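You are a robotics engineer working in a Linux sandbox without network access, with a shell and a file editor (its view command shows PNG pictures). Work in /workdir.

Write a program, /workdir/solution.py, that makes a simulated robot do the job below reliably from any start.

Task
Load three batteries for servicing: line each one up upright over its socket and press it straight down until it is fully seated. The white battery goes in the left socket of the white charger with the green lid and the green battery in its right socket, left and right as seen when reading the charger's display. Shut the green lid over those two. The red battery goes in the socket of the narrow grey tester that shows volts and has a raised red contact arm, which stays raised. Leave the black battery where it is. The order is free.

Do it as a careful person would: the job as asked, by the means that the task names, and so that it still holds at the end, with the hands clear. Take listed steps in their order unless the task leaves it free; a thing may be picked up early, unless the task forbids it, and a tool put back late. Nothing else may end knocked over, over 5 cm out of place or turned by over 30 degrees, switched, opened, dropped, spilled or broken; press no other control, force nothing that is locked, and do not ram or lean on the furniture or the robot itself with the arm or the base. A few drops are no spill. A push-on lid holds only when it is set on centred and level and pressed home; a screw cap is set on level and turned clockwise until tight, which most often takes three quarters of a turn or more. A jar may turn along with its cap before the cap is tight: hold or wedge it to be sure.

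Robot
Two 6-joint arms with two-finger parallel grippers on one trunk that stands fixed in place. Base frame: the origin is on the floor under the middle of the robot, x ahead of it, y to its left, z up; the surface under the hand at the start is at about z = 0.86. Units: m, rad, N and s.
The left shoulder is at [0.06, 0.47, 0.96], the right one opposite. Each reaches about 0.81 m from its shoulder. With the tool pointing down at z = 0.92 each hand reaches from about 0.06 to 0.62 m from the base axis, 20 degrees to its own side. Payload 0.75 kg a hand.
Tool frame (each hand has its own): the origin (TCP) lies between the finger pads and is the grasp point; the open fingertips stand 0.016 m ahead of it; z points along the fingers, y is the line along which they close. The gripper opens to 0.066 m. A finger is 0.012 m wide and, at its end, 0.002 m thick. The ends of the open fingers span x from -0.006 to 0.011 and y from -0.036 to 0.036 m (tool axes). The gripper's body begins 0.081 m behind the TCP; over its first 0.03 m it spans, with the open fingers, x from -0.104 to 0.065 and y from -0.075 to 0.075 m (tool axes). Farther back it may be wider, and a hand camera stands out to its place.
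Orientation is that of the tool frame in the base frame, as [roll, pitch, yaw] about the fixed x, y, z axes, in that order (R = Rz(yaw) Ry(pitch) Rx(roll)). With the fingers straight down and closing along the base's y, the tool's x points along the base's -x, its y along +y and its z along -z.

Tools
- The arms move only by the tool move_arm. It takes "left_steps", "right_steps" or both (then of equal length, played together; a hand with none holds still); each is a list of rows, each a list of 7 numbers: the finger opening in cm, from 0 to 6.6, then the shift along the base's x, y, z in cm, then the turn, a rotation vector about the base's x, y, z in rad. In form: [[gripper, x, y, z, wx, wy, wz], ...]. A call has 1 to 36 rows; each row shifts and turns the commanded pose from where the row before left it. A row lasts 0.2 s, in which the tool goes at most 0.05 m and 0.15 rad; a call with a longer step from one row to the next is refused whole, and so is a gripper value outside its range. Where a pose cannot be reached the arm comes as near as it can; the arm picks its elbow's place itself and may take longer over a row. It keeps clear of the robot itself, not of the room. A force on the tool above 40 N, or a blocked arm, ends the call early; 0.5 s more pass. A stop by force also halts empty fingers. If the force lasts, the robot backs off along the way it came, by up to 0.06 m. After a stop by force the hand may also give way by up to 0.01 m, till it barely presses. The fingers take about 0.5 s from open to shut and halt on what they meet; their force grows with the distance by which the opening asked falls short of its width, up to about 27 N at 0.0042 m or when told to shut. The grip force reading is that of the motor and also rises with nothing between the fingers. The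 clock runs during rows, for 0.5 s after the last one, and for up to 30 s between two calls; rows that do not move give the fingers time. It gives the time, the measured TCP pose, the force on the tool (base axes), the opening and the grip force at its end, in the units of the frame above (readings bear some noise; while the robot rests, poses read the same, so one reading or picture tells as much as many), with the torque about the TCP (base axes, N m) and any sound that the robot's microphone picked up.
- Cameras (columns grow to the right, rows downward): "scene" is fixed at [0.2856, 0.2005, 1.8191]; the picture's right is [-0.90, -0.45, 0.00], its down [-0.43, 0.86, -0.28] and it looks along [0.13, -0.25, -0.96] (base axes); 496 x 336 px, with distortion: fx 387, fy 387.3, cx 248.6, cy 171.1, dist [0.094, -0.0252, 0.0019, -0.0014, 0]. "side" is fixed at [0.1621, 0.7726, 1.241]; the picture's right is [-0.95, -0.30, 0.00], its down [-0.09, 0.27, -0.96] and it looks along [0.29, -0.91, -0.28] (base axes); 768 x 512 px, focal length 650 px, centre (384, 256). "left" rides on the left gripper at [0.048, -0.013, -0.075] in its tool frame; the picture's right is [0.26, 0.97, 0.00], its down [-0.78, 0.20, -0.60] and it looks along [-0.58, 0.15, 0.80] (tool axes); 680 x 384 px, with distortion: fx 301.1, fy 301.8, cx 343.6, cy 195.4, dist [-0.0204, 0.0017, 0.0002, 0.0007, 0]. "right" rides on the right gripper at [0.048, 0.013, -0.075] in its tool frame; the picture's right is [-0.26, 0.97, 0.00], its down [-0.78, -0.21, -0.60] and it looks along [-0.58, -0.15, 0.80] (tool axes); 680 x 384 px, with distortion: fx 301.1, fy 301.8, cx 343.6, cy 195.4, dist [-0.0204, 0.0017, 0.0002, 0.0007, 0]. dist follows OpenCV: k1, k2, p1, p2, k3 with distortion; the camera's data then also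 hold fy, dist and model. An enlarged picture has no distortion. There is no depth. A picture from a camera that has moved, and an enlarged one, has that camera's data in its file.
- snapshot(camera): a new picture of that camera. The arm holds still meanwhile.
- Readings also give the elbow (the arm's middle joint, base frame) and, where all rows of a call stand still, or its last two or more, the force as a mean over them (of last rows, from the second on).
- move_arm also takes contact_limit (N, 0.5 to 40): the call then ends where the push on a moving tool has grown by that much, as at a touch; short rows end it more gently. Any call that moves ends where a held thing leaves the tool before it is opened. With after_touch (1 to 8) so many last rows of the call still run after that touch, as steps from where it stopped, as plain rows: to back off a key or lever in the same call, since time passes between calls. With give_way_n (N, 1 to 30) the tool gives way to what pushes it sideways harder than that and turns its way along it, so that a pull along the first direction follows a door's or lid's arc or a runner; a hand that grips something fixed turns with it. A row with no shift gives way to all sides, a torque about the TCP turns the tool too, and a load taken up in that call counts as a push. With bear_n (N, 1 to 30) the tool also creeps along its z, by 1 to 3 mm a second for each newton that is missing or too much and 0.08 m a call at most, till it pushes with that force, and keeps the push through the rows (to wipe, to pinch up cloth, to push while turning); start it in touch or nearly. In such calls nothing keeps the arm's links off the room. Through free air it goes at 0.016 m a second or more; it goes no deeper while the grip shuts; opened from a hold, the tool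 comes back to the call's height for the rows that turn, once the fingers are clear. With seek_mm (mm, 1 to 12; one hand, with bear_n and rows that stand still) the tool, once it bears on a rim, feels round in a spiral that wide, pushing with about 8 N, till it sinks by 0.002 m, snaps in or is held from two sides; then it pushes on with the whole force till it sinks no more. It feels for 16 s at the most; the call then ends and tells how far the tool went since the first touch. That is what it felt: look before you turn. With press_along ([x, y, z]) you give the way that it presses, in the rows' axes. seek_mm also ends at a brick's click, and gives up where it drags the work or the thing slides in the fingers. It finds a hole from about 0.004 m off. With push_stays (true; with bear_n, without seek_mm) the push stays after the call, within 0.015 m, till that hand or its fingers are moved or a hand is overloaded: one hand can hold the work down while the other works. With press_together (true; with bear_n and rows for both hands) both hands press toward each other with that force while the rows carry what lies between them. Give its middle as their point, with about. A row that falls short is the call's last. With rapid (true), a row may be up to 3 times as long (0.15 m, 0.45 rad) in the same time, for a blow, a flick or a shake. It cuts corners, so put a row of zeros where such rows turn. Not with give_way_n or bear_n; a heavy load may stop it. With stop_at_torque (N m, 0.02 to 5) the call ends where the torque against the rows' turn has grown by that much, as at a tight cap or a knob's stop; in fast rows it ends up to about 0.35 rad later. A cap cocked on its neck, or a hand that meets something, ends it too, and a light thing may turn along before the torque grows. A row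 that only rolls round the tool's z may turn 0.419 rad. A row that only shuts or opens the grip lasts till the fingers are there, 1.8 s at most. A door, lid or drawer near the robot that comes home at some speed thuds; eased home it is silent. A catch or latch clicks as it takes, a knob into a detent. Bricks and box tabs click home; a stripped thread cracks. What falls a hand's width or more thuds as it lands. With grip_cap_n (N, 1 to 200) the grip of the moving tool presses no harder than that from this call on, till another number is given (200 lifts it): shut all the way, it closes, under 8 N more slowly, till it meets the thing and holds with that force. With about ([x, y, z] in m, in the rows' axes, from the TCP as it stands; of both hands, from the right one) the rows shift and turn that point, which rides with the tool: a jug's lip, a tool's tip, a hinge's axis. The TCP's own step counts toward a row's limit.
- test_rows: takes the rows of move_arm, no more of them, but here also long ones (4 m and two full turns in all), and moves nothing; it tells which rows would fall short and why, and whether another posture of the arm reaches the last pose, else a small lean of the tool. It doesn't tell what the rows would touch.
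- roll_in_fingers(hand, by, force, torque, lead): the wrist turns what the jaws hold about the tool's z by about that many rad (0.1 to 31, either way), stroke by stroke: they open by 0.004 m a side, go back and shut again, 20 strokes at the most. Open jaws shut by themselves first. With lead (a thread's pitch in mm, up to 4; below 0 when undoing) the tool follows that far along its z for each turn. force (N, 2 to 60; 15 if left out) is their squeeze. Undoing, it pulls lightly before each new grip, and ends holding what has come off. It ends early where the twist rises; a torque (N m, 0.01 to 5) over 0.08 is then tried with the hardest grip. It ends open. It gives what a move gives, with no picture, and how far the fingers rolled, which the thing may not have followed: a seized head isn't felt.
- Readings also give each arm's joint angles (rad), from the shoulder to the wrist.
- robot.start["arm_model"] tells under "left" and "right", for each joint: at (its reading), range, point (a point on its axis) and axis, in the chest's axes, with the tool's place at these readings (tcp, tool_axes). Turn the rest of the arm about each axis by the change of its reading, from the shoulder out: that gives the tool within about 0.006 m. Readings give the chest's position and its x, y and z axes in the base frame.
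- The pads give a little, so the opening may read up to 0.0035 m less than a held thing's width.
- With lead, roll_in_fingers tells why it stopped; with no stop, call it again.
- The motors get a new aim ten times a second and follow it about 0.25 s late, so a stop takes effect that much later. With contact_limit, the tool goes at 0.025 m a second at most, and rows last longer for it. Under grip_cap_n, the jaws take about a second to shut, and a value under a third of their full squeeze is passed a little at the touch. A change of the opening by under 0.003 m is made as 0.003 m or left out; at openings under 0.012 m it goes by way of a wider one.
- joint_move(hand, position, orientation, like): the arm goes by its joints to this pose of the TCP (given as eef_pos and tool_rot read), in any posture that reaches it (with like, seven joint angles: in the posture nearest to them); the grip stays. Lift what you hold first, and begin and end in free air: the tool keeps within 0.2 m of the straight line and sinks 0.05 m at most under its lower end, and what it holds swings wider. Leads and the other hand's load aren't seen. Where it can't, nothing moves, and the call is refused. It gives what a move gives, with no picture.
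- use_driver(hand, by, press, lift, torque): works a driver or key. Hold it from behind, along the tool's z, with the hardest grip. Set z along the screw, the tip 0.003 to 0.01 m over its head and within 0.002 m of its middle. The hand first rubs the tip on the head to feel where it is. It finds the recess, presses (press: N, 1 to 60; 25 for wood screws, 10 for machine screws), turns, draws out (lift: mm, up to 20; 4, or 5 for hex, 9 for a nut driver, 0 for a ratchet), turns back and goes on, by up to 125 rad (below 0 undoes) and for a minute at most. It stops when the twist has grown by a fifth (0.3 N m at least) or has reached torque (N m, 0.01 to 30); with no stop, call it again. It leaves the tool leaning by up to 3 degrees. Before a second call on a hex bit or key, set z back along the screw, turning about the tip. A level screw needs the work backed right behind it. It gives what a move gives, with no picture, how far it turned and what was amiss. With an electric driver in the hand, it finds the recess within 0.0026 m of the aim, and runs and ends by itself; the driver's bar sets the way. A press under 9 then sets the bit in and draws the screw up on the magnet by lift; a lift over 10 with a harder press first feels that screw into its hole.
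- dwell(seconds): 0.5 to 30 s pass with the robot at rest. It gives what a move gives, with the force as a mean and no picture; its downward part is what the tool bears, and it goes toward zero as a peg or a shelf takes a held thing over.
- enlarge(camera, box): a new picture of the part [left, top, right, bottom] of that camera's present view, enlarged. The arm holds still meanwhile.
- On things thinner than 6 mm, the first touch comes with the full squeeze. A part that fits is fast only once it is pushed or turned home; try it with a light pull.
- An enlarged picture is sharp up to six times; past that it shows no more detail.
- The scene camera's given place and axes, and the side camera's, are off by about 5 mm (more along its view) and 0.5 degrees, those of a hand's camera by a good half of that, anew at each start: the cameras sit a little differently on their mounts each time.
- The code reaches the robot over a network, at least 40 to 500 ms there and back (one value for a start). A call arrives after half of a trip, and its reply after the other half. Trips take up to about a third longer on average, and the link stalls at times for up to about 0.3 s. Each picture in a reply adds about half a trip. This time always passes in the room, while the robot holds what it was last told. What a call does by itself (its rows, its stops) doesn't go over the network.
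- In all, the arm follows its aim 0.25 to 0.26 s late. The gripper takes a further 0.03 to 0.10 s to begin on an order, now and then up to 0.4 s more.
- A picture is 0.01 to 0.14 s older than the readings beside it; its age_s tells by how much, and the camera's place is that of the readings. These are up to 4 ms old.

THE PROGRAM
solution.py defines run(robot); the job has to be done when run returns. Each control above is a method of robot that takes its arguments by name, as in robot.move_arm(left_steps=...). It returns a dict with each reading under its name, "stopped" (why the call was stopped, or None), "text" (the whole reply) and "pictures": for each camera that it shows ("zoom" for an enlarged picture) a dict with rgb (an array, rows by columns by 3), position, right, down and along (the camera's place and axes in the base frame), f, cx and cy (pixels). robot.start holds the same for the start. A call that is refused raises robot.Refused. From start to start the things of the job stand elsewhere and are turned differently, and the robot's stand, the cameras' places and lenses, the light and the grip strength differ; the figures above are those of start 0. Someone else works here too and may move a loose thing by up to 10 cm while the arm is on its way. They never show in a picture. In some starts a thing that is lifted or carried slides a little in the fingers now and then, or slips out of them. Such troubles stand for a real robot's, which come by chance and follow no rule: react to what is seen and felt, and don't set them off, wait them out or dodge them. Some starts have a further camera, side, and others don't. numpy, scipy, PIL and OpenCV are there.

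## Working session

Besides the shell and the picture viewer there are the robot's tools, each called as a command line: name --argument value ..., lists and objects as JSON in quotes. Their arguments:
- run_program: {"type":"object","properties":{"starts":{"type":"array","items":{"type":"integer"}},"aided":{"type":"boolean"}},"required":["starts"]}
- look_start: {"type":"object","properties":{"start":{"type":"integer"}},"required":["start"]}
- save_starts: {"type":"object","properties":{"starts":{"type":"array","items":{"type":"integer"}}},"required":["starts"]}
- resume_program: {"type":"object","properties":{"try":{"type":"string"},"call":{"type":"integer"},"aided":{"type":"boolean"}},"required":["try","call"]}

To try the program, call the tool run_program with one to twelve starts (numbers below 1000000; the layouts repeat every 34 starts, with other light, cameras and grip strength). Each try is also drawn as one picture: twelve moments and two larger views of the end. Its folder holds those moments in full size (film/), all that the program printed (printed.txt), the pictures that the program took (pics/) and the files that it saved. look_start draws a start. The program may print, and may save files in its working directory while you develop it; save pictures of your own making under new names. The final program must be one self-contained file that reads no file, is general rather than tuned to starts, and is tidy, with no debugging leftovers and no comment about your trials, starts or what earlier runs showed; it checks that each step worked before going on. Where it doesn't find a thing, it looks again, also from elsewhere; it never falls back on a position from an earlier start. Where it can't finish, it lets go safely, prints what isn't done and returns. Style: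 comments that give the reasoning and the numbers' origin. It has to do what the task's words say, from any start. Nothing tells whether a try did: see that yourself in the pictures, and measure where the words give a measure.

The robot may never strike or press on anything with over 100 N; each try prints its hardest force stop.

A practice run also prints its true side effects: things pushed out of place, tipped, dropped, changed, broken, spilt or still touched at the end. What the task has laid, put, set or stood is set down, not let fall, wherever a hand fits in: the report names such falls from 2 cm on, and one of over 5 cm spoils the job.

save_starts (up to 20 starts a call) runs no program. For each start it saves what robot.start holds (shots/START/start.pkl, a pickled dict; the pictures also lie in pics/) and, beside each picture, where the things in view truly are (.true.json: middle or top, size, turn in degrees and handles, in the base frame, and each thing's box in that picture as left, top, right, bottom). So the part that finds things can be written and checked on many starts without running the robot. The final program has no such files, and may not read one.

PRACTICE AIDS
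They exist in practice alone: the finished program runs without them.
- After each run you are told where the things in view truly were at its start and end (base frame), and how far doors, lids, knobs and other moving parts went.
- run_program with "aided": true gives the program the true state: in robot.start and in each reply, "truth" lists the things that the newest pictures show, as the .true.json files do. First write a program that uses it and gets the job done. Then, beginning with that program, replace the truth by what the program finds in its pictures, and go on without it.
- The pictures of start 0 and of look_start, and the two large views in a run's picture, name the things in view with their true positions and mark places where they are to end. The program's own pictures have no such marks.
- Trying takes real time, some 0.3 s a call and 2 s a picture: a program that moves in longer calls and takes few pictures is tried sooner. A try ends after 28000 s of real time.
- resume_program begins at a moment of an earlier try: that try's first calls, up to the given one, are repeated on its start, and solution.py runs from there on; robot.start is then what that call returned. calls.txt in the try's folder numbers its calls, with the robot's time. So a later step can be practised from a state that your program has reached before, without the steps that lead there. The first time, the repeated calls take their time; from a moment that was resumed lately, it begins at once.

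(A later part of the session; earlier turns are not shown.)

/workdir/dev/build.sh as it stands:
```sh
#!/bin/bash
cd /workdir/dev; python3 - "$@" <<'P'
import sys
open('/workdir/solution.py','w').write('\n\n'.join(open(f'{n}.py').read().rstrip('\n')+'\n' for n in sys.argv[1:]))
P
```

run_program --starts '[661844,793970,23675,796870,462991,508757,621910,282762,965857,54454]'

```text
start 661844: the program ran to its end; ended at 390 s after 253 calls; force stops 0; side effects: none; picture: runs/019_start661844/film.png
truly, at the start (base frame, m): rechargeable battery middle [0.463, 0.021, 0.885], turned -122.0 degrees; battery charger first well top [0.57, 0.03, 0.882], turned -90.0 degrees; rechargeable battery middle [0.478, -0.166, 0.885], turned -158.0 degrees; battery charger second well top [0.57, -0.03, 0.882], turned -90.0 degrees; battery charger lid middle [0.619, 0.0, 0.97], turned to 100.2 degrees (shut 0.0, open 105.0); alkaline battery middle [0.449, 0.305, 0.885], turned 50.0 degrees; battery tester well top [0.47, 0.17, 0.882], turned -90.0 degrees; alkaline battery middle [0.34, -0.02, 0.885], turned 90.0 degrees; light bulb middle [0.408, -0.24, 0.917], turned 90.0 degrees; battery tester test button middle [0.432, 0.142, 0.885], slid to -0.0 (shut 0.0, open 0.003); battery tester contact lid middle [0.518, 0.17, 0.97], turned to 100.1 degrees (shut 0.0, open 105.0); battery tester middle [0.45, 0.17, 0.898], turned -90.0 degrees; light bulb middle [0.408, -0.335, 0.917], turned 90.0 degrees; battery charger middle [0.55, 0.0, 0.896], turned -90.0 degrees; bulb stand middle [0.408, -0.335, 0.871], turned -90.0 degrees; drive eraser start button middle [0.653, 0.23, 1.003], slid to -0.0 (shut 0.0, open 0.003)
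truly, at the end (base frame, m): rechargeable battery middle [0.568, 0.032, 0.907], turned -120.0 degrees; rechargeable battery middle [0.568, -0.032, 0.907], turned -95.0 degrees; battery charger second well top [0.57, -0.03, 0.882], turned -90.0 degrees; battery charger lid middle [0.578, 0.0, 0.937], turned to 0.4 degrees (shut 0.0, open 105.0); alkaline battery middle [0.469, 0.171, 0.907], turned 61.0 degrees; battery tester well top [0.47, 0.17, 0.882], turned -90.0 degrees; light bulb middle [0.408, -0.24, 0.917], turned 90.0 degrees; alkaline battery middle [0.34, -0.02, 0.885], turned 90.0 degrees; light bulb middle [0.408, -0.335, 0.917], turned 90.0 degrees; battery tester test button middle [0.432, 0.142, 0.885], slid to -0.0 (shut 0.0, open 0.003); battery tester middle [0.45, 0.17, 0.898], turned -90.0 degrees; bulb stand middle [0.408, -0.335, 0.871], turned -90.0 degrees; battery tester contact lid middle [0.518, 0.17, 0.97], turned to 100.4 degrees (shut 0.0, open 105.0); light bulb middle [0.408, -0.43, 0.917], turned 90.0 degrees
truly, parts that move: battery charger lid turns from 0 (shut) to 105 (open) degrees: 100.2 at the start, 0.4 to 100.9 on the way, 0.4 at the end; battery tester test button slides from 0 (shut) to 3 (open) mm: -0 at the start, -0 to -0 on the way, -0 at the end; battery tester contact lid turns from 0 (shut) to 105 (open) degrees: 100.1 at the start, 100.1 to 100.4 on the way, 100.4 at the end; drive eraser start button slides from 0 (shut) to 3 (open) mm: -0 at the start, -0 to -0 on the way, -0 at the end; drive eraser drawer slides from 0 (shut) to 170 (open) mm: 0 at the start, 0 to 0 on the way, 0 at the end; bulb tester test button slides from 0 (shut) to 3 (open) mm: -0 at the start, -0 to -0 on the way, -0 at the end

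start 793970: the program ran to its end; ended at 385 s after 230 calls; force stops 0; side effects: none; picture: runs/019_start793970/film.png
truly, at the start (base frame, m): rechargeable battery middle [0.384, -0.022, 0.885], turned 78.0 degrees; battery charger first well top [0.57, -0.07, 0.882], turned -90.0 degrees; rechargeable battery middle [0.449, -0.168, 0.885], turned -72.0 degrees; battery charger second well top [0.57, -0.13, 0.882], turned -90.0 degrees; battery charger lid middle [0.619, -0.1, 0.97], turned to 100.2 degrees (shut 0.0, open 105.0); alkaline battery middle [0.462, 0.267, 0.885], turned -17.0 degrees; battery tester well top [0.47, 0.07, 0.882], turned -90.0 degrees; alkaline battery middle [0.34, -0.12, 0.885], turned 90.0 degrees; battery tester test button middle [0.432, 0.042, 0.885], slid to -0.0 (shut 0.0, open 0.003); battery tester contact lid middle [0.518, 0.07, 0.97], turned to 100.1 degrees (shut 0.0, open 105.0); battery tester middle [0.45, 0.07, 0.898], turned -90.0 degrees; light bulb middle [0.408, -0.34, 0.917], turned 90.0 degrees; battery charger middle [0.55, -0.1, 0.896], turned -90.0 degrees; light bulb middle [0.408, -0.435, 0.917], turned 90.0 degrees; hard drive middle [0.378, 0.385, 0.873], turned -90.0 degrees; drive eraser start button middle [0.653, 0.13, 1.003], slid to -0.0 (shut 0.0, open 0.003)
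truly, at the end (base frame, m): rechargeable battery middle [0.567, -0.072, 0.907], turned 42.0 degrees; battery charger first well top [0.569, -0.07, 0.882], turned -90.0 degrees; rechargeable battery middle [0.57, -0.13, 0.907], turned -100.0 degrees; battery charger second well top [0.57, -0.13, 0.882], turned -90.0 degrees; battery charger lid middle [0.577, -0.1, 0.937], turned to 0.4 degrees (shut 0.0, open 105.0); alkaline battery middle [0.469, 0.072, 0.907], turned -77.0 degrees; battery tester well top [0.47, 0.07, 0.882], turned -90.0 degrees; alkaline battery middle [0.34, -0.12, 0.885], turned 90.0 degrees; light bulb middle [0.408, -0.34, 0.917], turned 90.0 degrees; hard drive middle [0.378, 0.385, 0.873], turned -90.0 degrees; light bulb middle [0.408, -0.435, 0.917], turned 90.0 degrees; battery tester test button middle [0.432, 0.042, 0.885], slid to -0.0 (shut 0.0, open 0.003)
truly, parts that move: battery charger lid turns from 0 (shut) to 105 (open) degrees: 100.2 at the start, 0.4 to 105 on the way, 0.4 at the end; battery tester test button slides from 0 (shut) to 3 (open) mm: -0 at the start, -0 to -0 on the way, -0 at the end; battery tester contact lid turns from 0 (shut) to 105 (open) degrees: 100.1 at the start, 100.1 to 100.6 on the way, 100.6 at the end; drive eraser start button slides from 0 (shut) to 3 (open) mm: -0 at the start, -0 to -0 on the way, -0 at the end; bulb tester test button slides from 0 (shut) to 3 (open) mm: -0 at the start, -0 to -0 on the way, -0 at the end; drive eraser drawer slides from 0 (shut) to 170 (open) mm: 0 at the start, 0 to 0 on the way, 0 at the end

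start 23675: the program ran to its end; ended at 327 s after 202 calls; force stops 0; side effects: none; picture: runs/019_start23675/film.png
truly, at the start (base frame, m): rechargeable battery middle [0.495, -0.096, 0.885], turned -3.0 degrees; battery charger first well top [0.62, -0.12, 0.882], turned -90.0 degrees; rechargeable battery middle [0.501, -0.314, 0.885], turned 24.0 degrees; battery charger second well top [0.62, -0.18, 0.882], turned -90.0 degrees; battery charger lid middle [0.669, -0.15, 0.97], turned to 100.2 degrees (shut 0.0, open 105.0); alkaline battery middle [0.515, 0.092, 0.885], turned 108.0 degrees; battery tester well top [0.52, 0.02, 0.882], turned -90.0 degrees; alkaline battery middle [0.39, -0.17, 0.885], turned 90.0 degrees; battery tester test button middle [0.482, -0.008, 0.885], slid to -0.0 (shut 0.0, open 0.003); battery tester contact lid middle [0.568, 0.02, 0.97], turned to 100.1 degrees (shut 0.0, open 105.0); battery tester middle [0.5, 0.02, 0.898], turned -90.0 degrees; light bulb middle [0.458, -0.39, 0.917], turned 90.0 degrees; light bulb middle [0.458, -0.485, 0.917], turned 90.0 degrees; hard drive middle [0.428, 0.335, 0.873], turned -90.0 degrees; bulb stand middle [0.458, -0.485, 0.871], turned -90.0 degrees; drive eraser start button middle [0.703, 0.08, 1.003], slid to -0.0 (shut 0.0, open 0.003)
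truly, at the end (base frame, m): rechargeable battery middle [0.618, -0.122, 0.907], turned -23.0 degrees; battery charger first well top [0.62, -0.12, 0.882], turned -90.0 degrees; rechargeable battery middle [0.622, -0.179, 0.907], turned 104.0 degrees; battery charger second well top [0.62, -0.18, 0.882], turned -90.0 degrees; battery charger lid middle [0.628, -0.15, 0.937], turned to 0.4 degrees (shut 0.0, open 105.0); alkaline battery middle [0.519, 0.022, 0.907], turned 164.0 degrees; battery tester well top [0.52, 0.02, 0.882], turned -90.0 degrees; alkaline battery middle [0.39, -0.17, 0.885], turned 90.0 degrees; hard drive middle [0.428, 0.335, 0.873], turned -90.0 degrees; light bulb middle [0.458, -0.39, 0.917], turned 90.0 degrees
truly, parts that move: battery charger lid turns from 0 (shut) to 105 (open) degrees: 100.2 at the start, 0.4 to 101 on the way, 0.4 at the end; battery tester test button slides from 0 (shut) to 3 (open) mm: -0 at the start, -0 to -0 on the way, -0 at the end; battery tester contact lid turns from 0 (shut) to 105 (open) degrees: 100.1 at the start, 100.1 to 101.5 on the way, 101.5 at the end; drive eraser start button slides from 0 (shut) to 3 (open) mm: -0 at the start, -0 to -0 on the way, -0 at the end; drive eraser drawer slides from 0 (shut) to 170 (open) mm: 0 at the start, 0 to 0 on the way, 0 at the end; bulb tester test button slides from 0 (shut) to 3 (open) mm: -0 at the start, -0 to -0 on the way, -0 at the end

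start 796870: the program ran to its end; ended at 364 s after 237 calls; force stops 0; side effects: none; picture: runs/019_start796870/film.png
truly, at the start (base frame, m): rechargeable battery middle [0.366, 0.037, 0.885], turned -4.0 degrees; battery charger first well top [0.57, -0.02, 0.882], turned -90.0 degrees; rechargeable battery middle [0.437, -0.147, 0.885], turned -131.0 degrees; battery charger second well top [0.57, -0.08, 0.882], turned -90.0 degrees; battery charger lid middle [0.619, -0.05, 0.97], turned to 100.2 degrees (shut 0.0, open 105.0); alkaline battery middle [0.482, 0.217, 0.885], turned 112.0 degrees; battery tester well top [0.47, 0.12, 0.882], turned -90.0 degrees; alkaline battery middle [0.34, -0.07, 0.885], turned 90.0 degrees; battery tester test button middle [0.432, 0.092, 0.885], slid to -0.0 (shut 0.0, open 0.003); light bulb middle [0.408, -0.29, 0.917], turned 90.0 degrees; battery tester contact lid middle [0.518, 0.12, 0.97], turned to 100.1 degrees (shut 0.0, open 105.0); battery tester middle [0.45, 0.12, 0.898], turned -90.0 degrees; light bulb middle [0.408, -0.385, 0.917], turned 90.0 degrees; battery charger middle [0.55, -0.05, 0.896], turned -90.0 degrees; bulb stand middle [0.408, -0.385, 0.871], turned -90.0 degrees; drive eraser start button middle [0.653, 0.18, 1.003], slid to -0.0 (shut 0.0, open 0.003)
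truly, at the end (base frame, m): rechargeable battery middle [0.568, -0.02, 0.907], turned -17.0 degrees; battery charger first well top [0.57, -0.02, 0.882], turned -90.0 degrees; rechargeable battery middle [0.57, -0.078, 0.907], turned -138.0 degrees; battery charger second well top [0.57, -0.08, 0.882], turned -90.0 degrees; battery charger lid middle [0.578, -0.05, 0.937], turned to 0.4 degrees (shut 0.0, open 105.0); alkaline battery middle [0.469, 0.122, 0.907], turned 135.0 degrees; battery tester well top [0.47, 0.12, 0.882], turned -90.0 degrees; alkaline battery middle [0.34, -0.07, 0.885], turned 90.0 degrees; light bulb middle [0.408, -0.29, 0.917], turned 90.0 degrees; light bulb middle [0.408, -0.385, 0.917], turned 90.0 degrees; battery tester test button middle [0.432, 0.092, 0.885], slid to -0.0 (shut 0.0, open 0.003); bulb stand middle [0.408, -0.385, 0.871], turned -90.0 degrees; hard drive middle [0.378, 0.435, 0.873], turned -90.0 degrees; battery tester middle [0.45, 0.12, 0.898], turned -90.0 degrees
truly, parts that move: battery charger lid turns from 0 (shut) to 105 (open) degrees: 100.2 at the start, 0.4 to 101.5 on the way, 0.4 at the end; battery tester test button slides from 0 (shut) to 3 (open) mm: -0 at the start, -0 to -0 on the way, -0 at the end; battery tester contact lid turns from 0 (shut) to 105 (open) degrees: 100.1 at the start, 100.1 to 100.4 on the way, 100.4 at the end; drive eraser start button slides from 0 (shut) to 3 (open) mm: -0 at the start, -0 to -0 on the way, -0 at the end; bulb tester test button slides from 0 (shut) to 3 (open) mm: -0 at the start, -0 to -0 on the way, -0 at the end; drive eraser drawer slides from 0 (shut) to 170 (open) mm: 0 at the start, 0 to 0 on the way, 0 at the end

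start 462991: the program ran to its end; ended at 351 s after 206 calls; force stops 0; side effects: none; picture: runs/019_start462991/film.png
truly, at the start (base frame, m): rechargeable battery middle [0.508, -0.131, 0.885], turned 180.0 degrees; battery charger first well top [0.62, -0.12, 0.882], turned -90.0 degrees; rechargeable battery middle [0.462, -0.296, 0.885], turned 89.0 degrees; battery charger second well top [0.62, -0.18, 0.882], turned -90.0 degrees; battery charger lid middle [0.669, -0.15, 0.97], turned to 100.2 degrees (shut 0.0, open 105.0); alkaline battery middle [0.495, 0.176, 0.885], turned 14.0 degrees; battery tester well top [0.52, 0.02, 0.882], turned -90.0 degrees; alkaline battery middle [0.39, -0.17, 0.885], turned 90.0 degrees; battery tester test button middle [0.482, -0.008, 0.885], slid to -0.0 (shut 0.0, open 0.003); battery tester contact lid middle [0.568, 0.02, 0.97], turned to 100.1 degrees (shut 0.0, open 105.0); battery tester middle [0.5, 0.02, 0.898], turned -90.0 degrees; light bulb middle [0.458, -0.39, 0.917], turned 90.0 degrees; hard drive middle [0.428, 0.335, 0.873], turned -90.0 degrees; light bulb middle [0.458, -0.485, 0.917], turned 90.0 degrees; battery charger middle [0.6, -0.15, 0.896], turned -90.0 degrees; drive eraser start button middle [0.703, 0.08, 1.003], slid to -0.0 (shut 0.0, open 0.003)
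truly, at the end (base frame, m): rechargeable battery middle [0.619, -0.12, 0.907], turned 179.0 degrees; battery charger first well top [0.62, -0.12, 0.882], turned -90.0 degrees; rechargeable battery middle [0.622, -0.18, 0.907], turned 152.0 degrees; battery charger second well top [0.62, -0.18, 0.882], turned -90.0 degrees; battery charger lid middle [0.628, -0.15, 0.937], turned to 0.4 degrees (shut 0.0, open 105.0); alkaline battery middle [0.518, 0.021, 0.907], turned 23.0 degrees; battery tester well top [0.52, 0.02, 0.882], turned -90.0 degrees; alkaline battery middle [0.39, -0.17, 0.885], turned 90.0 degrees
truly, parts that move: battery charger lid turns from 0 (shut) to 105 (open) degrees: 100.2 at the start, 0.4 to 100.6 on the way, 0.4 at the end; battery tester test button slides from 0 (shut) to 3 (open) mm: -0 at the start, -0 to -0 on the way, -0 at the end; battery tester contact lid turns from 0 (shut) to 105 (open) degrees: 100.1 at the start, 100.1 to 100.5 on the way, 100.5 at the end; drive eraser start button slides from 0 (shut) to 3 (open) mm: -0 at the start, -0 to -0 on the way, -0 at the end; drive eraser drawer slides from 0 (shut) to 170 (open) mm: 0 at the start, 0 to 0 on the way, 0 at the end; bulb tester test button slides from 0 (shut) to 3 (open) mm: -0 at the start, -0 to -0 on the way, -0 at the end

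start 508757: the program ran to its end; ended at 362 s after 226 calls; force stops 0; side effects: none; picture: runs/019_start508757/film.png
truly, at the start (base frame, m): rechargeable battery middle [0.364, -0.08, 0.885], turned -48.0 degrees; battery charger first well top [0.57, -0.12, 0.882], turned -90.0 degrees; rechargeable battery middle [0.438, -0.223, 0.885], turned 25.0 degrees; battery charger second well top [0.57, -0.18, 0.882], turned -90.0 degrees; battery charger lid middle [0.619, -0.15, 0.97], turned to 100.2 degrees (shut 0.0, open 105.0); alkaline battery middle [0.483, 0.226, 0.885], turned -10.0 degrees; battery tester well top [0.47, 0.02, 0.882], turned -90.0 degrees; alkaline battery middle [0.34, -0.17, 0.885], turned 90.0 degrees; battery tester contact lid middle [0.518, 0.02, 0.97], turned to 100.1 degrees (shut 0.0, open 105.0); light bulb middle [0.408, -0.39, 0.917], turned 90.0 degrees; battery tester test button middle [0.432, -0.008, 0.885], slid to -0.0 (shut 0.0, open 0.003); battery tester middle [0.45, 0.02, 0.898], turned -90.0 degrees; battery charger middle [0.55, -0.15, 0.896], turned -90.0 degrees; hard drive middle [0.378, 0.335, 0.873], turned -90.0 degrees; light bulb middle [0.408, -0.485, 0.917], turned 90.0 degrees; drive eraser start button middle [0.653, 0.08, 1.003], slid to -0.0 (shut 0.0, open 0.003)
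truly, at the end (base frame, m): rechargeable battery middle [0.568, -0.121, 0.907], turned -86.0 degrees; battery charger first well top [0.57, -0.121, 0.882], turned -91.0 degrees; rechargeable battery middle [0.567, -0.183, 0.907], turned 10.0 degrees; battery charger second well top [0.569, -0.181, 0.882], turned -91.0 degrees; battery charger lid middle [0.577, -0.151, 0.937], turned to 0.4 degrees (shut 0.0, open 105.0); alkaline battery middle [0.468, 0.022, 0.907], turned -43.0 degrees; battery tester well top [0.47, 0.02, 0.882], turned -90.0 degrees; alkaline battery middle [0.34, -0.17, 0.885], turned 90.0 degrees; hard drive middle [0.378, 0.335, 0.873], turned -90.0 degrees; light bulb middle [0.408, -0.39, 0.917], turned 90.0 degrees
truly, parts that move: battery charger lid turns from 0 (shut) to 105 (open) degrees: 100.2 at the start, 0.4 to 105 on the way, 0.4 at the end; battery tester contact lid turns from 0 (shut) to 105 (open) degrees: 100.1 at the start, 100.1 to 100.4 on the way, 100.4 at the end; battery tester test button slides from 0 (shut) to 3 (open) mm: -0 at the start, -0 to -0 on the way, -0 at the end; drive eraser start button slides from 0 (shut) to 3 (open) mm: -0 at the start, -0 to -0 on the way, -0 at the end; drive eraser drawer slides from 0 (shut) to 170 (open) mm: 0 at the start, 0 to 0 on the way, 0 at the end; bulb tester test button slides from 0 (shut) to 3 (open) mm: -0 at the start, -0 to -0 on the way, -0 at the end

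start 621910: the program ran to its end; ended at 447 s after 241 calls; force stops 0; side effects: none; picture: runs/019_start621910/film.png
truly, at the start (base frame, m): rechargeable battery middle [0.407, 0.019, 0.885], turned -35.0 degrees; battery charger first well top [0.57, 0.03, 0.882], turned -90.0 degrees; rechargeable battery middle [0.377, -0.053, 0.885], turned 81.0 degrees; battery charger second well top [0.57, -0.03, 0.882], turned -90.0 degrees; battery charger lid middle [0.619, 0.0, 0.97], turned to 100.2 degrees (shut 0.0, open 105.0); alkaline battery middle [0.378, 0.247, 0.885], turned -85.0 degrees; battery tester well top [0.47, 0.17, 0.882], turned -90.0 degrees; alkaline battery middle [0.34, -0.02, 0.885], turned 90.0 degrees; battery tester contact lid middle [0.518, 0.17, 0.97], turned to 100.1 degrees (shut 0.0, open 105.0); battery tester test button middle [0.432, 0.142, 0.885], slid to -0.0 (shut 0.0, open 0.003); light bulb middle [0.408, -0.24, 0.917], turned 90.0 degrees; battery tester middle [0.45, 0.17, 0.898], turned -90.0 degrees; light bulb middle [0.408, -0.335, 0.917], turned 90.0 degrees; drive eraser start button middle [0.653, 0.23, 1.003], slid to -0.0 (shut 0.0, open 0.003); bulb stand middle [0.408, -0.335, 0.871], turned -90.0 degrees; battery charger middle [0.55, 0.0, 0.896], turned -90.0 degrees
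truly, at the end (base frame, m): rechargeable battery middle [0.569, 0.03, 0.907], turned 24.0 degrees; battery charger first well top [0.57, 0.03, 0.882], turned -90.0 degrees; rechargeable battery middle [0.568, -0.031, 0.907], turned 43.0 degrees; battery charger second well top [0.57, -0.03, 0.882], turned -90.0 degrees; battery charger lid middle [0.578, 0.0, 0.937], turned to 0.4 degrees (shut 0.0, open 105.0); alkaline battery middle [0.469, 0.169, 0.907], turned -44.0 degrees; battery tester well top [0.47, 0.17, 0.882], turned -90.0 degrees; light bulb middle [0.408, -0.24, 0.917], turned 90.0 degrees; alkaline battery middle [0.34, -0.02, 0.885], turned 90.0 degrees; light bulb middle [0.408, -0.335, 0.917], turned 90.0 degrees; battery tester test button middle [0.432, 0.142, 0.885], slid to -0.0 (shut 0.0, open 0.003); battery tester middle [0.45, 0.17, 0.898], turned -90.0 degrees; battery tester contact lid middle [0.518, 0.17, 0.97], turned to 100.5 degrees (shut 0.0, open 105.0); bulb stand middle [0.408, -0.335, 0.871], turned -90.0 degrees
truly, parts that move: battery charger lid turns from 0 (shut) to 105 (open) degrees: 100.2 at the start, 0.4 to 101.2 on the way, 0.4 at the end; battery tester contact lid turns from 0 (shut) to 105 (open) degrees: 100.1 at the start, 100.1 to 100.5 on the way, 100.5 at the end; battery tester test button slides from 0 (shut) to 3 (open) mm: -0 at the start, -0 to -0 on the way, -0 at the end; drive eraser start button slides from 0 (shut) to 3 (open) mm: -0 at the start, -0 to -0 on the way, -0 at the end; drive eraser drawer slides from 0 (shut) to 170 (open) mm: 0 at the start, 0 to 0 on the way, 0 at the end; bulb tester test button slides from 0 (shut) to 3 (open) mm: -0 at the start, -0 to -0 on the way, -0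 at the end

start 282762: the program ran to its end; ended at 422 s after 260 calls; force stops 0; side effects: none; picture: runs/019_start282762/film.png
truly, at the start (base frame, m): rechargeable battery middle [0.423, 0.046, 0.885], turned 43.0 degrees; battery charger first well top [0.57, -0.02, 0.882], turned -90.0 degrees; rechargeable battery middle [0.498, -0.182, 0.885], turned -110.0 degrees; battery charger second well top [0.57, -0.08, 0.882], turned -90.0 degrees; battery charger lid middle [0.619, -0.05, 0.97], turned to 100.2 degrees (shut 0.0, open 105.0); alkaline battery middle [0.464, 0.294, 0.885], turned -117.0 degrees; battery tester well top [0.47, 0.12, 0.882], turned -90.0 degrees; alkaline battery middle [0.34, -0.07, 0.885], turned 90.0 degrees; battery tester test button middle [0.432, 0.092, 0.885], slid to -0.0 (shut 0.0, open 0.003); light bulb middle [0.408, -0.29, 0.917], turned 90.0 degrees; battery tester contact lid middle [0.518, 0.12, 0.97], turned to 100.1 degrees (shut 0.0, open 105.0); battery tester middle [0.45, 0.12, 0.898], turned -90.0 degrees; light bulb middle [0.408, -0.385, 0.917], turned 90.0 degrees; bulb stand middle [0.408, -0.385, 0.871], turned -90.0 degrees; battery charger middle [0.55, -0.05, 0.896], turned -90.0 degrees; drive eraser start button middle [0.653, 0.18, 1.003], slid to -0.0 (shut 0.0, open 0.003)
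truly, at the end (base frame, m): rechargeable battery middle [0.568, -0.022, 0.907], turned -19.0 degrees; battery charger first well top [0.57, -0.02, 0.882], turned -90.0 degrees; rechargeable battery middle [0.568, -0.079, 0.907], turned -68.0 degrees; battery charger second well top [0.57, -0.08, 0.882], turned -90.0 degrees; battery charger lid middle [0.578, -0.05, 0.937], turned to 0.4 degrees (shut 0.0, open 105.0); alkaline battery middle [0.467, 0.123, 0.907], turned -130.0 degrees; battery tester well top [0.469, 0.121, 0.882], turned -90.0 degrees; alkaline battery middle [0.34, -0.07, 0.885], turned 90.0 degrees; light bulb middle [0.408, -0.29, 0.917], turned 90.0 degrees; light bulb middle [0.408, -0.385, 0.917], turned 90.0 degrees; battery tester test button middle [0.431, 0.093, 0.885], slid to -0.0 (shut 0.0, open 0.003); battery tester middle [0.449, 0.121, 0.898], turned -90.0 degrees; hard drive middle [0.378, 0.435, 0.873], turned -90.0 degrees; battery tester contact lid middle [0.519, 0.121, 0.97], turned to 105.0 degrees (shut 0.0, open 105.0); bulb stand middle [0.408, -0.385, 0.871], turned -90.0 degrees
truly, parts that move: battery charger lid turns from 0 (shut) to 105 (open) degrees: 100.2 at the start, 0.4 to 101.4 on the way, 0.4 at the end; battery tester test button slides from 0 (shut) to 3 (open) mm: -0 at the start, -0 to -0 on the way, -0 at the end; battery tester contact lid turns from 0 (shut) to 105 (open) degrees: 100.1 at the start, 100.1 to 105 on the way, 105 at the end; drive eraser start button slides from 0 (shut) to 3 (open) mm: -0 at the start, -0 to -0 on the way, -0 at the end; bulb tester test button slides from 0 (shut) to 3 (open) mm: -0 at the start, -0 to -0 on the way, -0 at the end; drive eraser drawer slides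 from 0 (shut) to 170 (open) mm: 0 at the start, 0 to 0 on the way, 0 at the end

start 965857: the program ran to its end; ended at 339 s after 209 calls; force stops 0; side effects: none; picture: runs/019_start965857/film.png
truly, at the start (base frame, m): rechargeable battery middle [0.364, -0.008, 0.885], turned 137.0 degrees; battery charger first well top [0.57, -0.02, 0.882], turned -90.0 degrees; rechargeable battery middle [0.381, -0.127, 0.885], turned -130.0 degrees; battery charger second well top [0.57, -0.08, 0.882], turned -90.0 degrees; battery charger lid middle [0.619, -0.05, 0.97], turned to 100.2 degrees (shut 0.0, open 105.0); alkaline battery middle [0.374, 0.312, 0.885], turned -60.0 degrees; battery tester well top [0.47, 0.12, 0.882], turned -90.0 degrees; alkaline battery middle [0.34, -0.07, 0.885], turned 90.0 degrees; battery tester test button middle [0.432, 0.092, 0.885], slid to -0.0 (shut 0.0, open 0.003); battery tester contact lid middle [0.518, 0.12, 0.97], turned to 100.1 degrees (shut 0.0, open 105.0); light bulb middle [0.408, -0.29, 0.917], turned 90.0 degrees; battery tester middle [0.45, 0.12, 0.898], turned -90.0 degrees; light bulb middle [0.408, -0.385, 0.917], turned 90.0 degrees; battery charger middle [0.55, -0.05, 0.896], turned -90.0 degrees; bulb stand middle [0.408, -0.385, 0.871], turned -90.0 degrees; drive eraser start button middle [0.653, 0.18, 1.003], slid to -0.0 (shut 0.0, open 0.003)
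truly, at the end (base frame, m): rechargeable battery middle [0.57, -0.021, 0.907], turned 158.0 degrees; battery charger first well top [0.57, -0.02, 0.882], turned -90.0 degrees; rechargeable battery middle [0.568, -0.082, 0.907], turned -148.0 degrees; battery charger second well top [0.57, -0.08, 0.882], turned -90.0 degrees; battery charger lid middle [0.578, -0.05, 0.937], turned to 0.4 degrees (shut 0.0, open 105.0); alkaline battery middle [0.471, 0.119, 0.907], turned -116.0 degrees; battery tester well top [0.47, 0.12, 0.882], turned -90.0 degrees; alkaline battery middle [0.34, -0.07, 0.885], turned 90.0 degrees; light bulb middle [0.408, -0.29, 0.917], turned 90.0 degrees; light bulb middle [0.408, -0.385, 0.917], turned 90.0 degrees; battery tester test button middle [0.432, 0.092, 0.885], slid to -0.0 (shut 0.0, open 0.003); battery tester middle [0.45, 0.12, 0.898], turned -90.0 degrees; battery tester contact lid middle [0.518, 0.12, 0.97], turned to 100.3 degrees (shut 0.0, open 105.0); hard drive middle [0.378, 0.435, 0.873], turned -90.0 degrees; bulb stand middle [0.408, -0.385, 0.871], turned -90.0 degrees
truly, parts that move: battery charger lid turns from 0 (shut) to 105 (open) degrees: 100.2 at the start, 0.4 to 100.9 on the way, 0.4 at the end; battery tester test button slides from 0 (shut) to 3 (open) mm: -0 at the start, -0 to -0 on the way, -0 at the end; battery tester contact lid turns from 0 (shut) to 105 (open) degrees: 100.1 at the start, 100.1 to 100.3 on the way, 100.3 at the end; drive eraser start button slides from 0 (shut) to 3 (open) mm: -0 at the start, -0 to -0 on the way, -0 at the end; bulb tester test button slides from 0 (shut) to 3 (open) mm: -0 at the start, -0 to -0 on the way, -0 at the end; drive eraser drawer slides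 from 0 (shut) to 170 (open) mm: 0 at the start, 0 to 0 on the way, 0 at the end

start 54454: the program ran to its end; ended at 338 s after 221 calls; force stops 0; side effects: none; picture: runs/019_start54454/film.png
truly, at the start (base frame, m): rechargeable battery middle [0.412, 0.022, 0.885], turned 51.0 degrees; battery charger first well top [0.57, -0.02, 0.882], turned -90.0 degrees; rechargeable battery middle [0.427, -0.181, 0.885], turned -150.0 degrees; battery charger second well top [0.57, -0.08, 0.882], turned -90.0 degrees; battery charger lid middle [0.619, -0.05, 0.97], turned to 100.2 degrees (shut 0.0, open 105.0); alkaline battery middle [0.435, 0.233, 0.885], turned 40.0 degrees; battery tester well top [0.47, 0.12, 0.882], turned -90.0 degrees; alkaline battery middle [0.34, -0.07, 0.885], turned 90.0 degrees; battery tester test button middle [0.432, 0.092, 0.885], slid to -0.0 (shut 0.0, open 0.003); battery tester contact lid middle [0.518, 0.12, 0.97], turned to 100.1 degrees (shut 0.0, open 105.0); light bulb middle [0.408, -0.29, 0.917], turned 90.0 degrees; battery tester middle [0.45, 0.12, 0.898], turned -90.0 degrees; light bulb middle [0.408, -0.385, 0.917], turned 90.0 degrees; bulb stand middle [0.408, -0.385, 0.871], turned -90.0 degrees; battery charger middle [0.55, -0.05, 0.896], turned -90.0 degrees; drive eraser start button middle [0.653, 0.18, 1.003], slid to -0.0 (shut 0.0, open 0.003)
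truly, at the end (base frame, m): rechargeable battery middle [0.568, -0.02, 0.907], turned 46.0 degrees; battery charger first well top [0.57, -0.02, 0.882], turned -90.0 degrees; rechargeable battery middle [0.568, -0.081, 0.907], turned -101.0 degrees; battery charger lid middle [0.578, -0.05, 0.937], turned to 0.4 degrees (shut 0.0, open 105.0); alkaline battery middle [0.469, 0.121, 0.907], turned 56.0 degrees; battery tester well top [0.47, 0.12, 0.882], turned -90.0 degrees; alkaline battery middle [0.34, -0.07, 0.885], turned 90.0 degrees; light bulb middle [0.408, -0.29, 0.917], turned 90.0 degrees; light bulb middle [0.408, -0.385, 0.917], turned 90.0 degrees; battery tester test button middle [0.432, 0.092, 0.885], slid to -0.0 (shut 0.0, open 0.003); battery tester middle [0.45, 0.12, 0.898], turned -90.0 degrees; bulb stand middle [0.408, -0.385, 0.871], turned -90.0 degrees; battery tester contact lid middle [0.518, 0.12, 0.97], turned to 100.3 degrees (shut 0.0, open 105.0)
truly, parts that move: battery charger lid turns from 0 (shut) to 105 (open) degrees: 100.2 at the start, 0.4 to 101.2 on the way, 0.4 at the end; battery tester test button slides from 0 (shut) to 3 (open) mm: -0 at the start, -0 to -0 on the way, -0 at the end; battery tester contact lid turns from 0 (shut) to 105 (open) degrees: 100.1 at the start, 100.1 to 100.3 on the way, 100.3 at the end; drive eraser start button slides from 0 (shut) to 3 (open) mm: -0 at the start, -0 to -0 on the way, -0 at the end; drive eraser drawer slides from 0 (shut) to 170 (open) mm: 0 at the start, 0 to 0 on the way, 0 at the end; bulb tester test button slides from 0 (shut) to 3 (open) mm: -0 at the start, -0 to -0 on the way, -0 at the end
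```

```bash
cd /workdir && cp solution.py dev/good_019.py && ls dev && wc -l dev/p_*.py solution.py && python3 dev/sum.py 019 | head -80
```

```text
an1.py
an2.py
bak1
base0.py
batfit.py
build.sh
ed.py
fing.py
fing2.py
fing3.py
fitdims.py
genfit.py
good_012.py
good_014.py
good_015.py
good_019.py
inj.sh
j1.py
j2.py
jj.py
kin.py
lg.sh
load.py
lying.py
mk.sh
mont.py
p_bench.py
p_debug.py
p_find.py
p_geom.py
p_hand.py
p_head.py
p_job.py
p_plan.py
p_shapes.py
p_things.py
p_view.py
rep.py
sum.py
sv.sh
t2.py
t3.py
t4.py
t_bench.py
t_find.py
t_ly.py
t_plan.py
t_plan2.py
t_sock.py
tl.py
tools.py
x1.py
x2.py
x3.py
   164 dev/p_bench.py
   123 dev/p_debug.py
   140 dev/p_find.py
    49 dev/p_geom.py
   201 dev/p_hand.py
    11 dev/p_head.py
   277 dev/p_job.py
   173 dev/p_plan.py
   108 dev/p_shapes.py
    84 dev/p_things.py
   221 dev/p_view.py
  1571 solution.py
  3122 total
019_start23675 r35/31 r30/-80 l35/-71 maxerr None tilt 0
     22 load white 0.68 d[1.5 0.3 2.4] r[ 0.1  0.1 -0.1] tilt None
019_start282762 r40/75 r35/-26 l15/5 maxerr None tilt 0
019_start462991 r40/7 r30/-56 l35/-24 maxerr None tilt 0
     20 load white 0.74 d[-1.6  0.2  1.8] r[ 0.5 -0.6 -0.4] tilt None
019_start508757 r25/42 r15/22 l30/40 maxerr None tilt 0
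     32 load white 0.78 d[-0.6  0.2  2.1] r[ 0.1 -1.1 -0.1] tilt None
     37 load white 0.82 d[ 1.7  0.4 -1.7] r[-0.2  1.5  0.1] tilt None
     39 load white 0.76 d[-1.4 -0.4  1.5] r[ 0.2 -1.3 -0.1] tilt None
     71 battery green 0.87 [-4.  -5.3 -4.6]
019_start54454 r45/25 r35/-41 l15/-21 maxerr None tilt 0
019_start621910 l45/-72 r40/52 l15/-45 maxerr None tilt 0
     137 battery red 0.74 [-0.4  6.4 -3.1]
019_start661844 l45/-8 r45/-54 l15/-14 maxerr None tilt 0
     14 battery white 0.80 [-3.   5.9 -0.3]
     32 load white 0.71 d[-2.1 -0.   1. ] r[-0.2 -1.1  0.1] tilt None
019_start793970 r35/43 r25/26 l25/42 maxerr None tilt 0
     76 battery green 0.91 [-2.5 -5.7 -1.1]
019_start796870 r40/38 r35/0 l15/-23 maxerr None tilt 0
     20 battery white 0.77 [-1.8 -7.  -2.1]
     52 load white 0.73 d[-7.1 -0.2 -8.5] r[ 0.4  1.  -0.3] tilt None
     59 load white 0.69 d[7.5 0.  8. ] r[-0.1 -0.   0.1] tilt None
     94 battery green 0.95 [ 3.5 -5.9 -0.2]
     105 load green 0.89 d[ 7.3 -0.3 10.8] r[ 0.8 -0.8 -0.5] tilt None
019_start965857 r45/-13 r35/28 l20/43 maxerr None tilt 0
```

```bash
cd /workdir && cat dev/mk.sh dev/inj.sh && cat dev/p_debug.py && ls
```

```text
#!/bin/bash
/workdir/dev/build.sh p_head p_geom p_shapes p_view p_things p_hand p_find p_bench p_plan p_job "$@"; python3 -c "import ast;ast.parse(open('/workdir/solution.py').read())"; python3 -m pyflakes /workdir/solution.py 2>/dev/null | head
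#!/bin/bash
# inj.sh 'python dict': build with debug and that injection
/workdir/dev/mk.sh p_debug; sed -i "s/^INJECT={}/INJECT=$1/" /workdir/solution.py
import pickle, time, traceback
SEATED=[]
INJECT={}
np.set_printoptions(precision=1,suppress=True,linewidth=220)
DBG=dict(n=0,truth={},robot=None,log=open('log.txt','w'),fits=[])
def say(*a): print(f"[{DBG['n']}]",*a,file=DBG['log'],flush=True)
class Spy:
    def __init__(s,r): s.r=r; s.start=r.start; s.Refused=r.Refused; s.note(r.start)
    def note(s,rep):
        T=rep.get('truth')
        if T: DBG['truth']=T['things'] if isinstance(T,dict) else T
        for t in DBG['truth']:
            if t['name']=='battery charger lid' and abs(t['now']-DBG.get('lid',100.2))>.25:
                DBG['lid']=t['now']; j=DBG.get('job'); h=j and j.hands[1]
                say('LID',t['now'],j and (j.bench.places['charger'].inv()(h.pose()(mm(2,34,20)))-HINGE)*1000)
    def __getattr__(s,k):
        def f(**a):
            rep=getattr(s.r,k)(**a); DBG['n']+=1
            if DBG.get('job'): DBG['job'].hands[0].readings.update(rep)
            s.note(rep); DBG.setdefault('calls',[]).append((k,a,{x:v for x,v in rep.items() if x not in('pictures','text')}))
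            odd=[x for x in rep if 'stops so far' not in x and 'joints allow' not in x and 'mean force' not in x and x!='taken' and 'times; it' not in x and x not in s.start and x not in('stopped','text','pictures','truth')]
            if rep['stopped'] or odd: say('!!',k,rep['stopped'],{x:rep[x] for x in odd})
            return rep
        return f
def T_():
    out=[]
    for t in DBG['truth']:
        if 'batter' in t['name'] and ('rechargeable' in t['name'] or 'alkaline' in t['name']): out.append(t)
    return out
def true_near(p):
    c=[(np.linalg.norm(np.array(t['centre'])-p),i,t) for i,t in enumerate(T_()) if 'centre' in t]
    return min(c)[2] if c else None
def true_well(p):
    c=[np.array(t['top']) for t in DBG['truth'] if 'well' in t['name'] and 'top' in t]
    return min(c,key=lambda w:np.linalg.norm(w-p)) if c else None
_track=track
def track(*a,**k):
    f=_track(*a,**k); DBG['fits'].append(f"{f.share:.2f}/{f.count}"); return f
def fits():
    s=' '.join(DBG['fits']); DBG['fits'].clear(); return s
def wrap(cls,name,after):
    f=getattr(cls,name)
    def g(self,*a,**k):
        hand=a[0] if a and isinstance(a[0],Hand) else self if isinstance(self,Hand) else None
        before=(hand.pose(),hand.held,hand.mount) if hand else None
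        try: r=f(self,*a,**k)
        except Setback as e: say(name,'SETBACK',e,fits()); raise
        after(self,before,r,*a,**k); return r
    setattr(cls,name,g)
def dpose(a,b): return f"d={(b.p-a.p)*1000} r={np.degrees(turn_of(b.R@a.R.T))}"
def load_state(job,hand,colour):
    B=hand.pose()@hand.held; s=job.bench.socket(colour); t=true_near(B(MIDDLE)); w=true_well(s)
    out=f"est mid-sock {(B(MIDDLE)-s)*1000} lean {np.degrees(B.R[:2,2])}"
    if t and w is not None: out+=f" err {(B(MIDDLE)-s-np.array(t['centre'])+w)*1000} tilt {t.get('tilt')}"
        
    return out
wrap(Job,'sight',lambda s,b,r,hand,view,dev,*a,**k: say('sight',hand.name,dev,fits(),dpose(b[0],hand.pose())))
wrap(Hand,'find_mount',lambda s,b,r,view: say('mount',s.name,fits(),dpose(b[2],s.mount)))
wrap(Job,'sight_battery',lambda s,b,r,hand,col,cell,sp,**k: say('battery',col,fits(),(hand.pose().p-b[0].p)*1000,'pad-axis',(hand.pose()(PAD)-cell.pose.p)*1000))
wrap(Job,'sight_load',lambda s,b,r,hand,view: say('load',hand.colour,fits(),dpose(b[1],hand.held),load_state(s,hand,hand.colour)))
wrap(Bench,'survey',lambda s,b,r: say('survey',{d:(p.p[:2]*1000,round(np.degrees(turn_of(p.R)[2]),1)) for d,p in s.places.items()},'lid',round(np.degrees(s.lid)),sorted(s.seated),{c:(k.pose.p[:2]*1000,round(float(k.belief(c)),2),'' if k.stands() else 'LYING') for c,k in s.named().items()},len(s.cells)))
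wrap(Job,'lower',lambda s,b,r,hand,*a: say('lowered to',round(r*1000,1),' '.join(DBG.pop('steps',[]))))
_settle=Hand.settle
def settle(s,target,near,**k):
    n=DBG['n']; r=_settle(s,target,near,**k)
    if not r: say('  settle',r,DBG['n']-n,dpose(target,s.pose()))
    return r
Hand.settle=settle
_lower=Job.lower
def lower(s,hand,goal,b):
    f=hand.follow; DBG['steps']=[]
    def follow(*a,**k):
        r=f(*a,**k); d=(hand.pose().p-goal.p)*1000; DBG['steps'].append(f"({d[0]:.1f},{d[1]:.1f},{d[2]:.1f}|{hand.read('contact_force')[2]:.0f})"); return r
    hand.follow=follow
    try: return _lower(s,hand,goal,b)
    finally: del hand.follow
Job.lower=lower
_plan=plan_pick
def plan_pick(b,h,c,cell):
    r=_plan(b,h,c,cell); say('plan',c,r[0].name,'lean',round(np.degrees(lean_of(r[2].held))),'heading',round(np.degrees(r[0].heading(r[1]@r[2].held.inv()))),'open',r[2].opening,'at',round(r[2].held.inv()(TIP)[2]*1000),'' if cell.stands() else 'LYING'); return r
_rest=plan_rest
def plan_rest(b,h):
    r=_rest(b,h); say('rest',h.colour,r.p*1000,'axis',r.R[:,2]*100,'hd',round(np.degrees(h.heading(r@h.held.inv())))); return r
_take=take
def take(robot,camera,box=None):
    v=_take(robot,camera,box); j=DBG.get('job')
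    if j and camera!='scene':
        h=[h for h in j.hands if h.name==camera][0]
        DBG.setdefault('states',{})[DBG['n']]=dict(hand=camera,pose=(h.pose().p,h.pose().R),mount=(h.mount.p,h.mount.R),colour=h.colour,held=h.held and (h.held.p,h.held.R),gap=float(h.read('finger_gap')),places={d:(p.p,p.R) for d,p in j.bench.places.items()},cells={c:(k.pose.p,k.pose.R) for c,k in j.bench.named().items()},lid=j.bench.lid,seated=set(j.bench.seated),carried=set(j.bench.carried),truth=DBG['truth'])
    return v
_survey=Bench.survey
def survey(b):
    _survey(b)
    DBG.setdefault('surveys',{})[DBG['n']]=dict(places={d:(p.p,p.R) for d,p in b.places.items()},seated=set(b.seated),lid=b.lid,truth=DBG['truth'])
    k=DBG['nsurvey']=DBG.get('nsurvey',0)+1
    if k in INJECT.get('move',{}):
        what,d,a=INJECT['move'][k]; say('INJECT move',what,d,a)
        if what in b.places: b.places[what]=Pose(b.places[what].p+[*d,0],about_z(a)@b.places[what].R)
        else: c=b.named()[what]; c.pose=c.pose.shifted([*d,0])
Bench.survey=survey
_follow=Hand.follow
def follow(h,poses,still=1):
    if h.held and len(poses)>1 and h.colour in INJECT.get('drop',{}):
        k=DBG['ncarry']=DBG.get('ncarry',0)+1
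        when=INJECT['drop'][h.colour][0]
        if k==when or when=='across' and np.linalg.norm((poses[-1].p-h.pose().p)[:2])>.04:
            m=max(1,int(len(poses)*INJECT['drop'].pop(h.colour)[1])); _follow(h,poses[:m],0)
            say('INJECT drop',h.colour,(h.pose()@h.held).p*1000)
            h.robot.move_arm(**{h.name+'_steps':[[1.7,.5,.3,.5,0,0,0]]*3+[[0,0,0,0,0,0,0]]*3})
            return _follow(h,[],1)
    return _follow(h,poses,still)
Hand.follow=follow
_pick=Job.pick
def pick(*a):
    DBG['npick']=DBG.get('npick',0)+1; DBG['ncarry']=0; return _pick(*a)
Job.pick=pick
def run(robot):
    DBG['robot']=robot
    j=DBG['job']=Job(Spy(robot))
    j.bench.seated=set(SEATED)
    try: j.run()
    except Exception: print(traceback.format_exc())
    pickle.dump(DBG.get('states'),open('states.pkl','wb')); pickle.dump(DBG.get('surveys'),open('surveys.pkl','wb')); pickle.dump(DBG.get('calls'),open('calls.pkl','wb')); say('end')
dev
lay.py
lay2.py
pics
runs
shots
solution.py
start0
```

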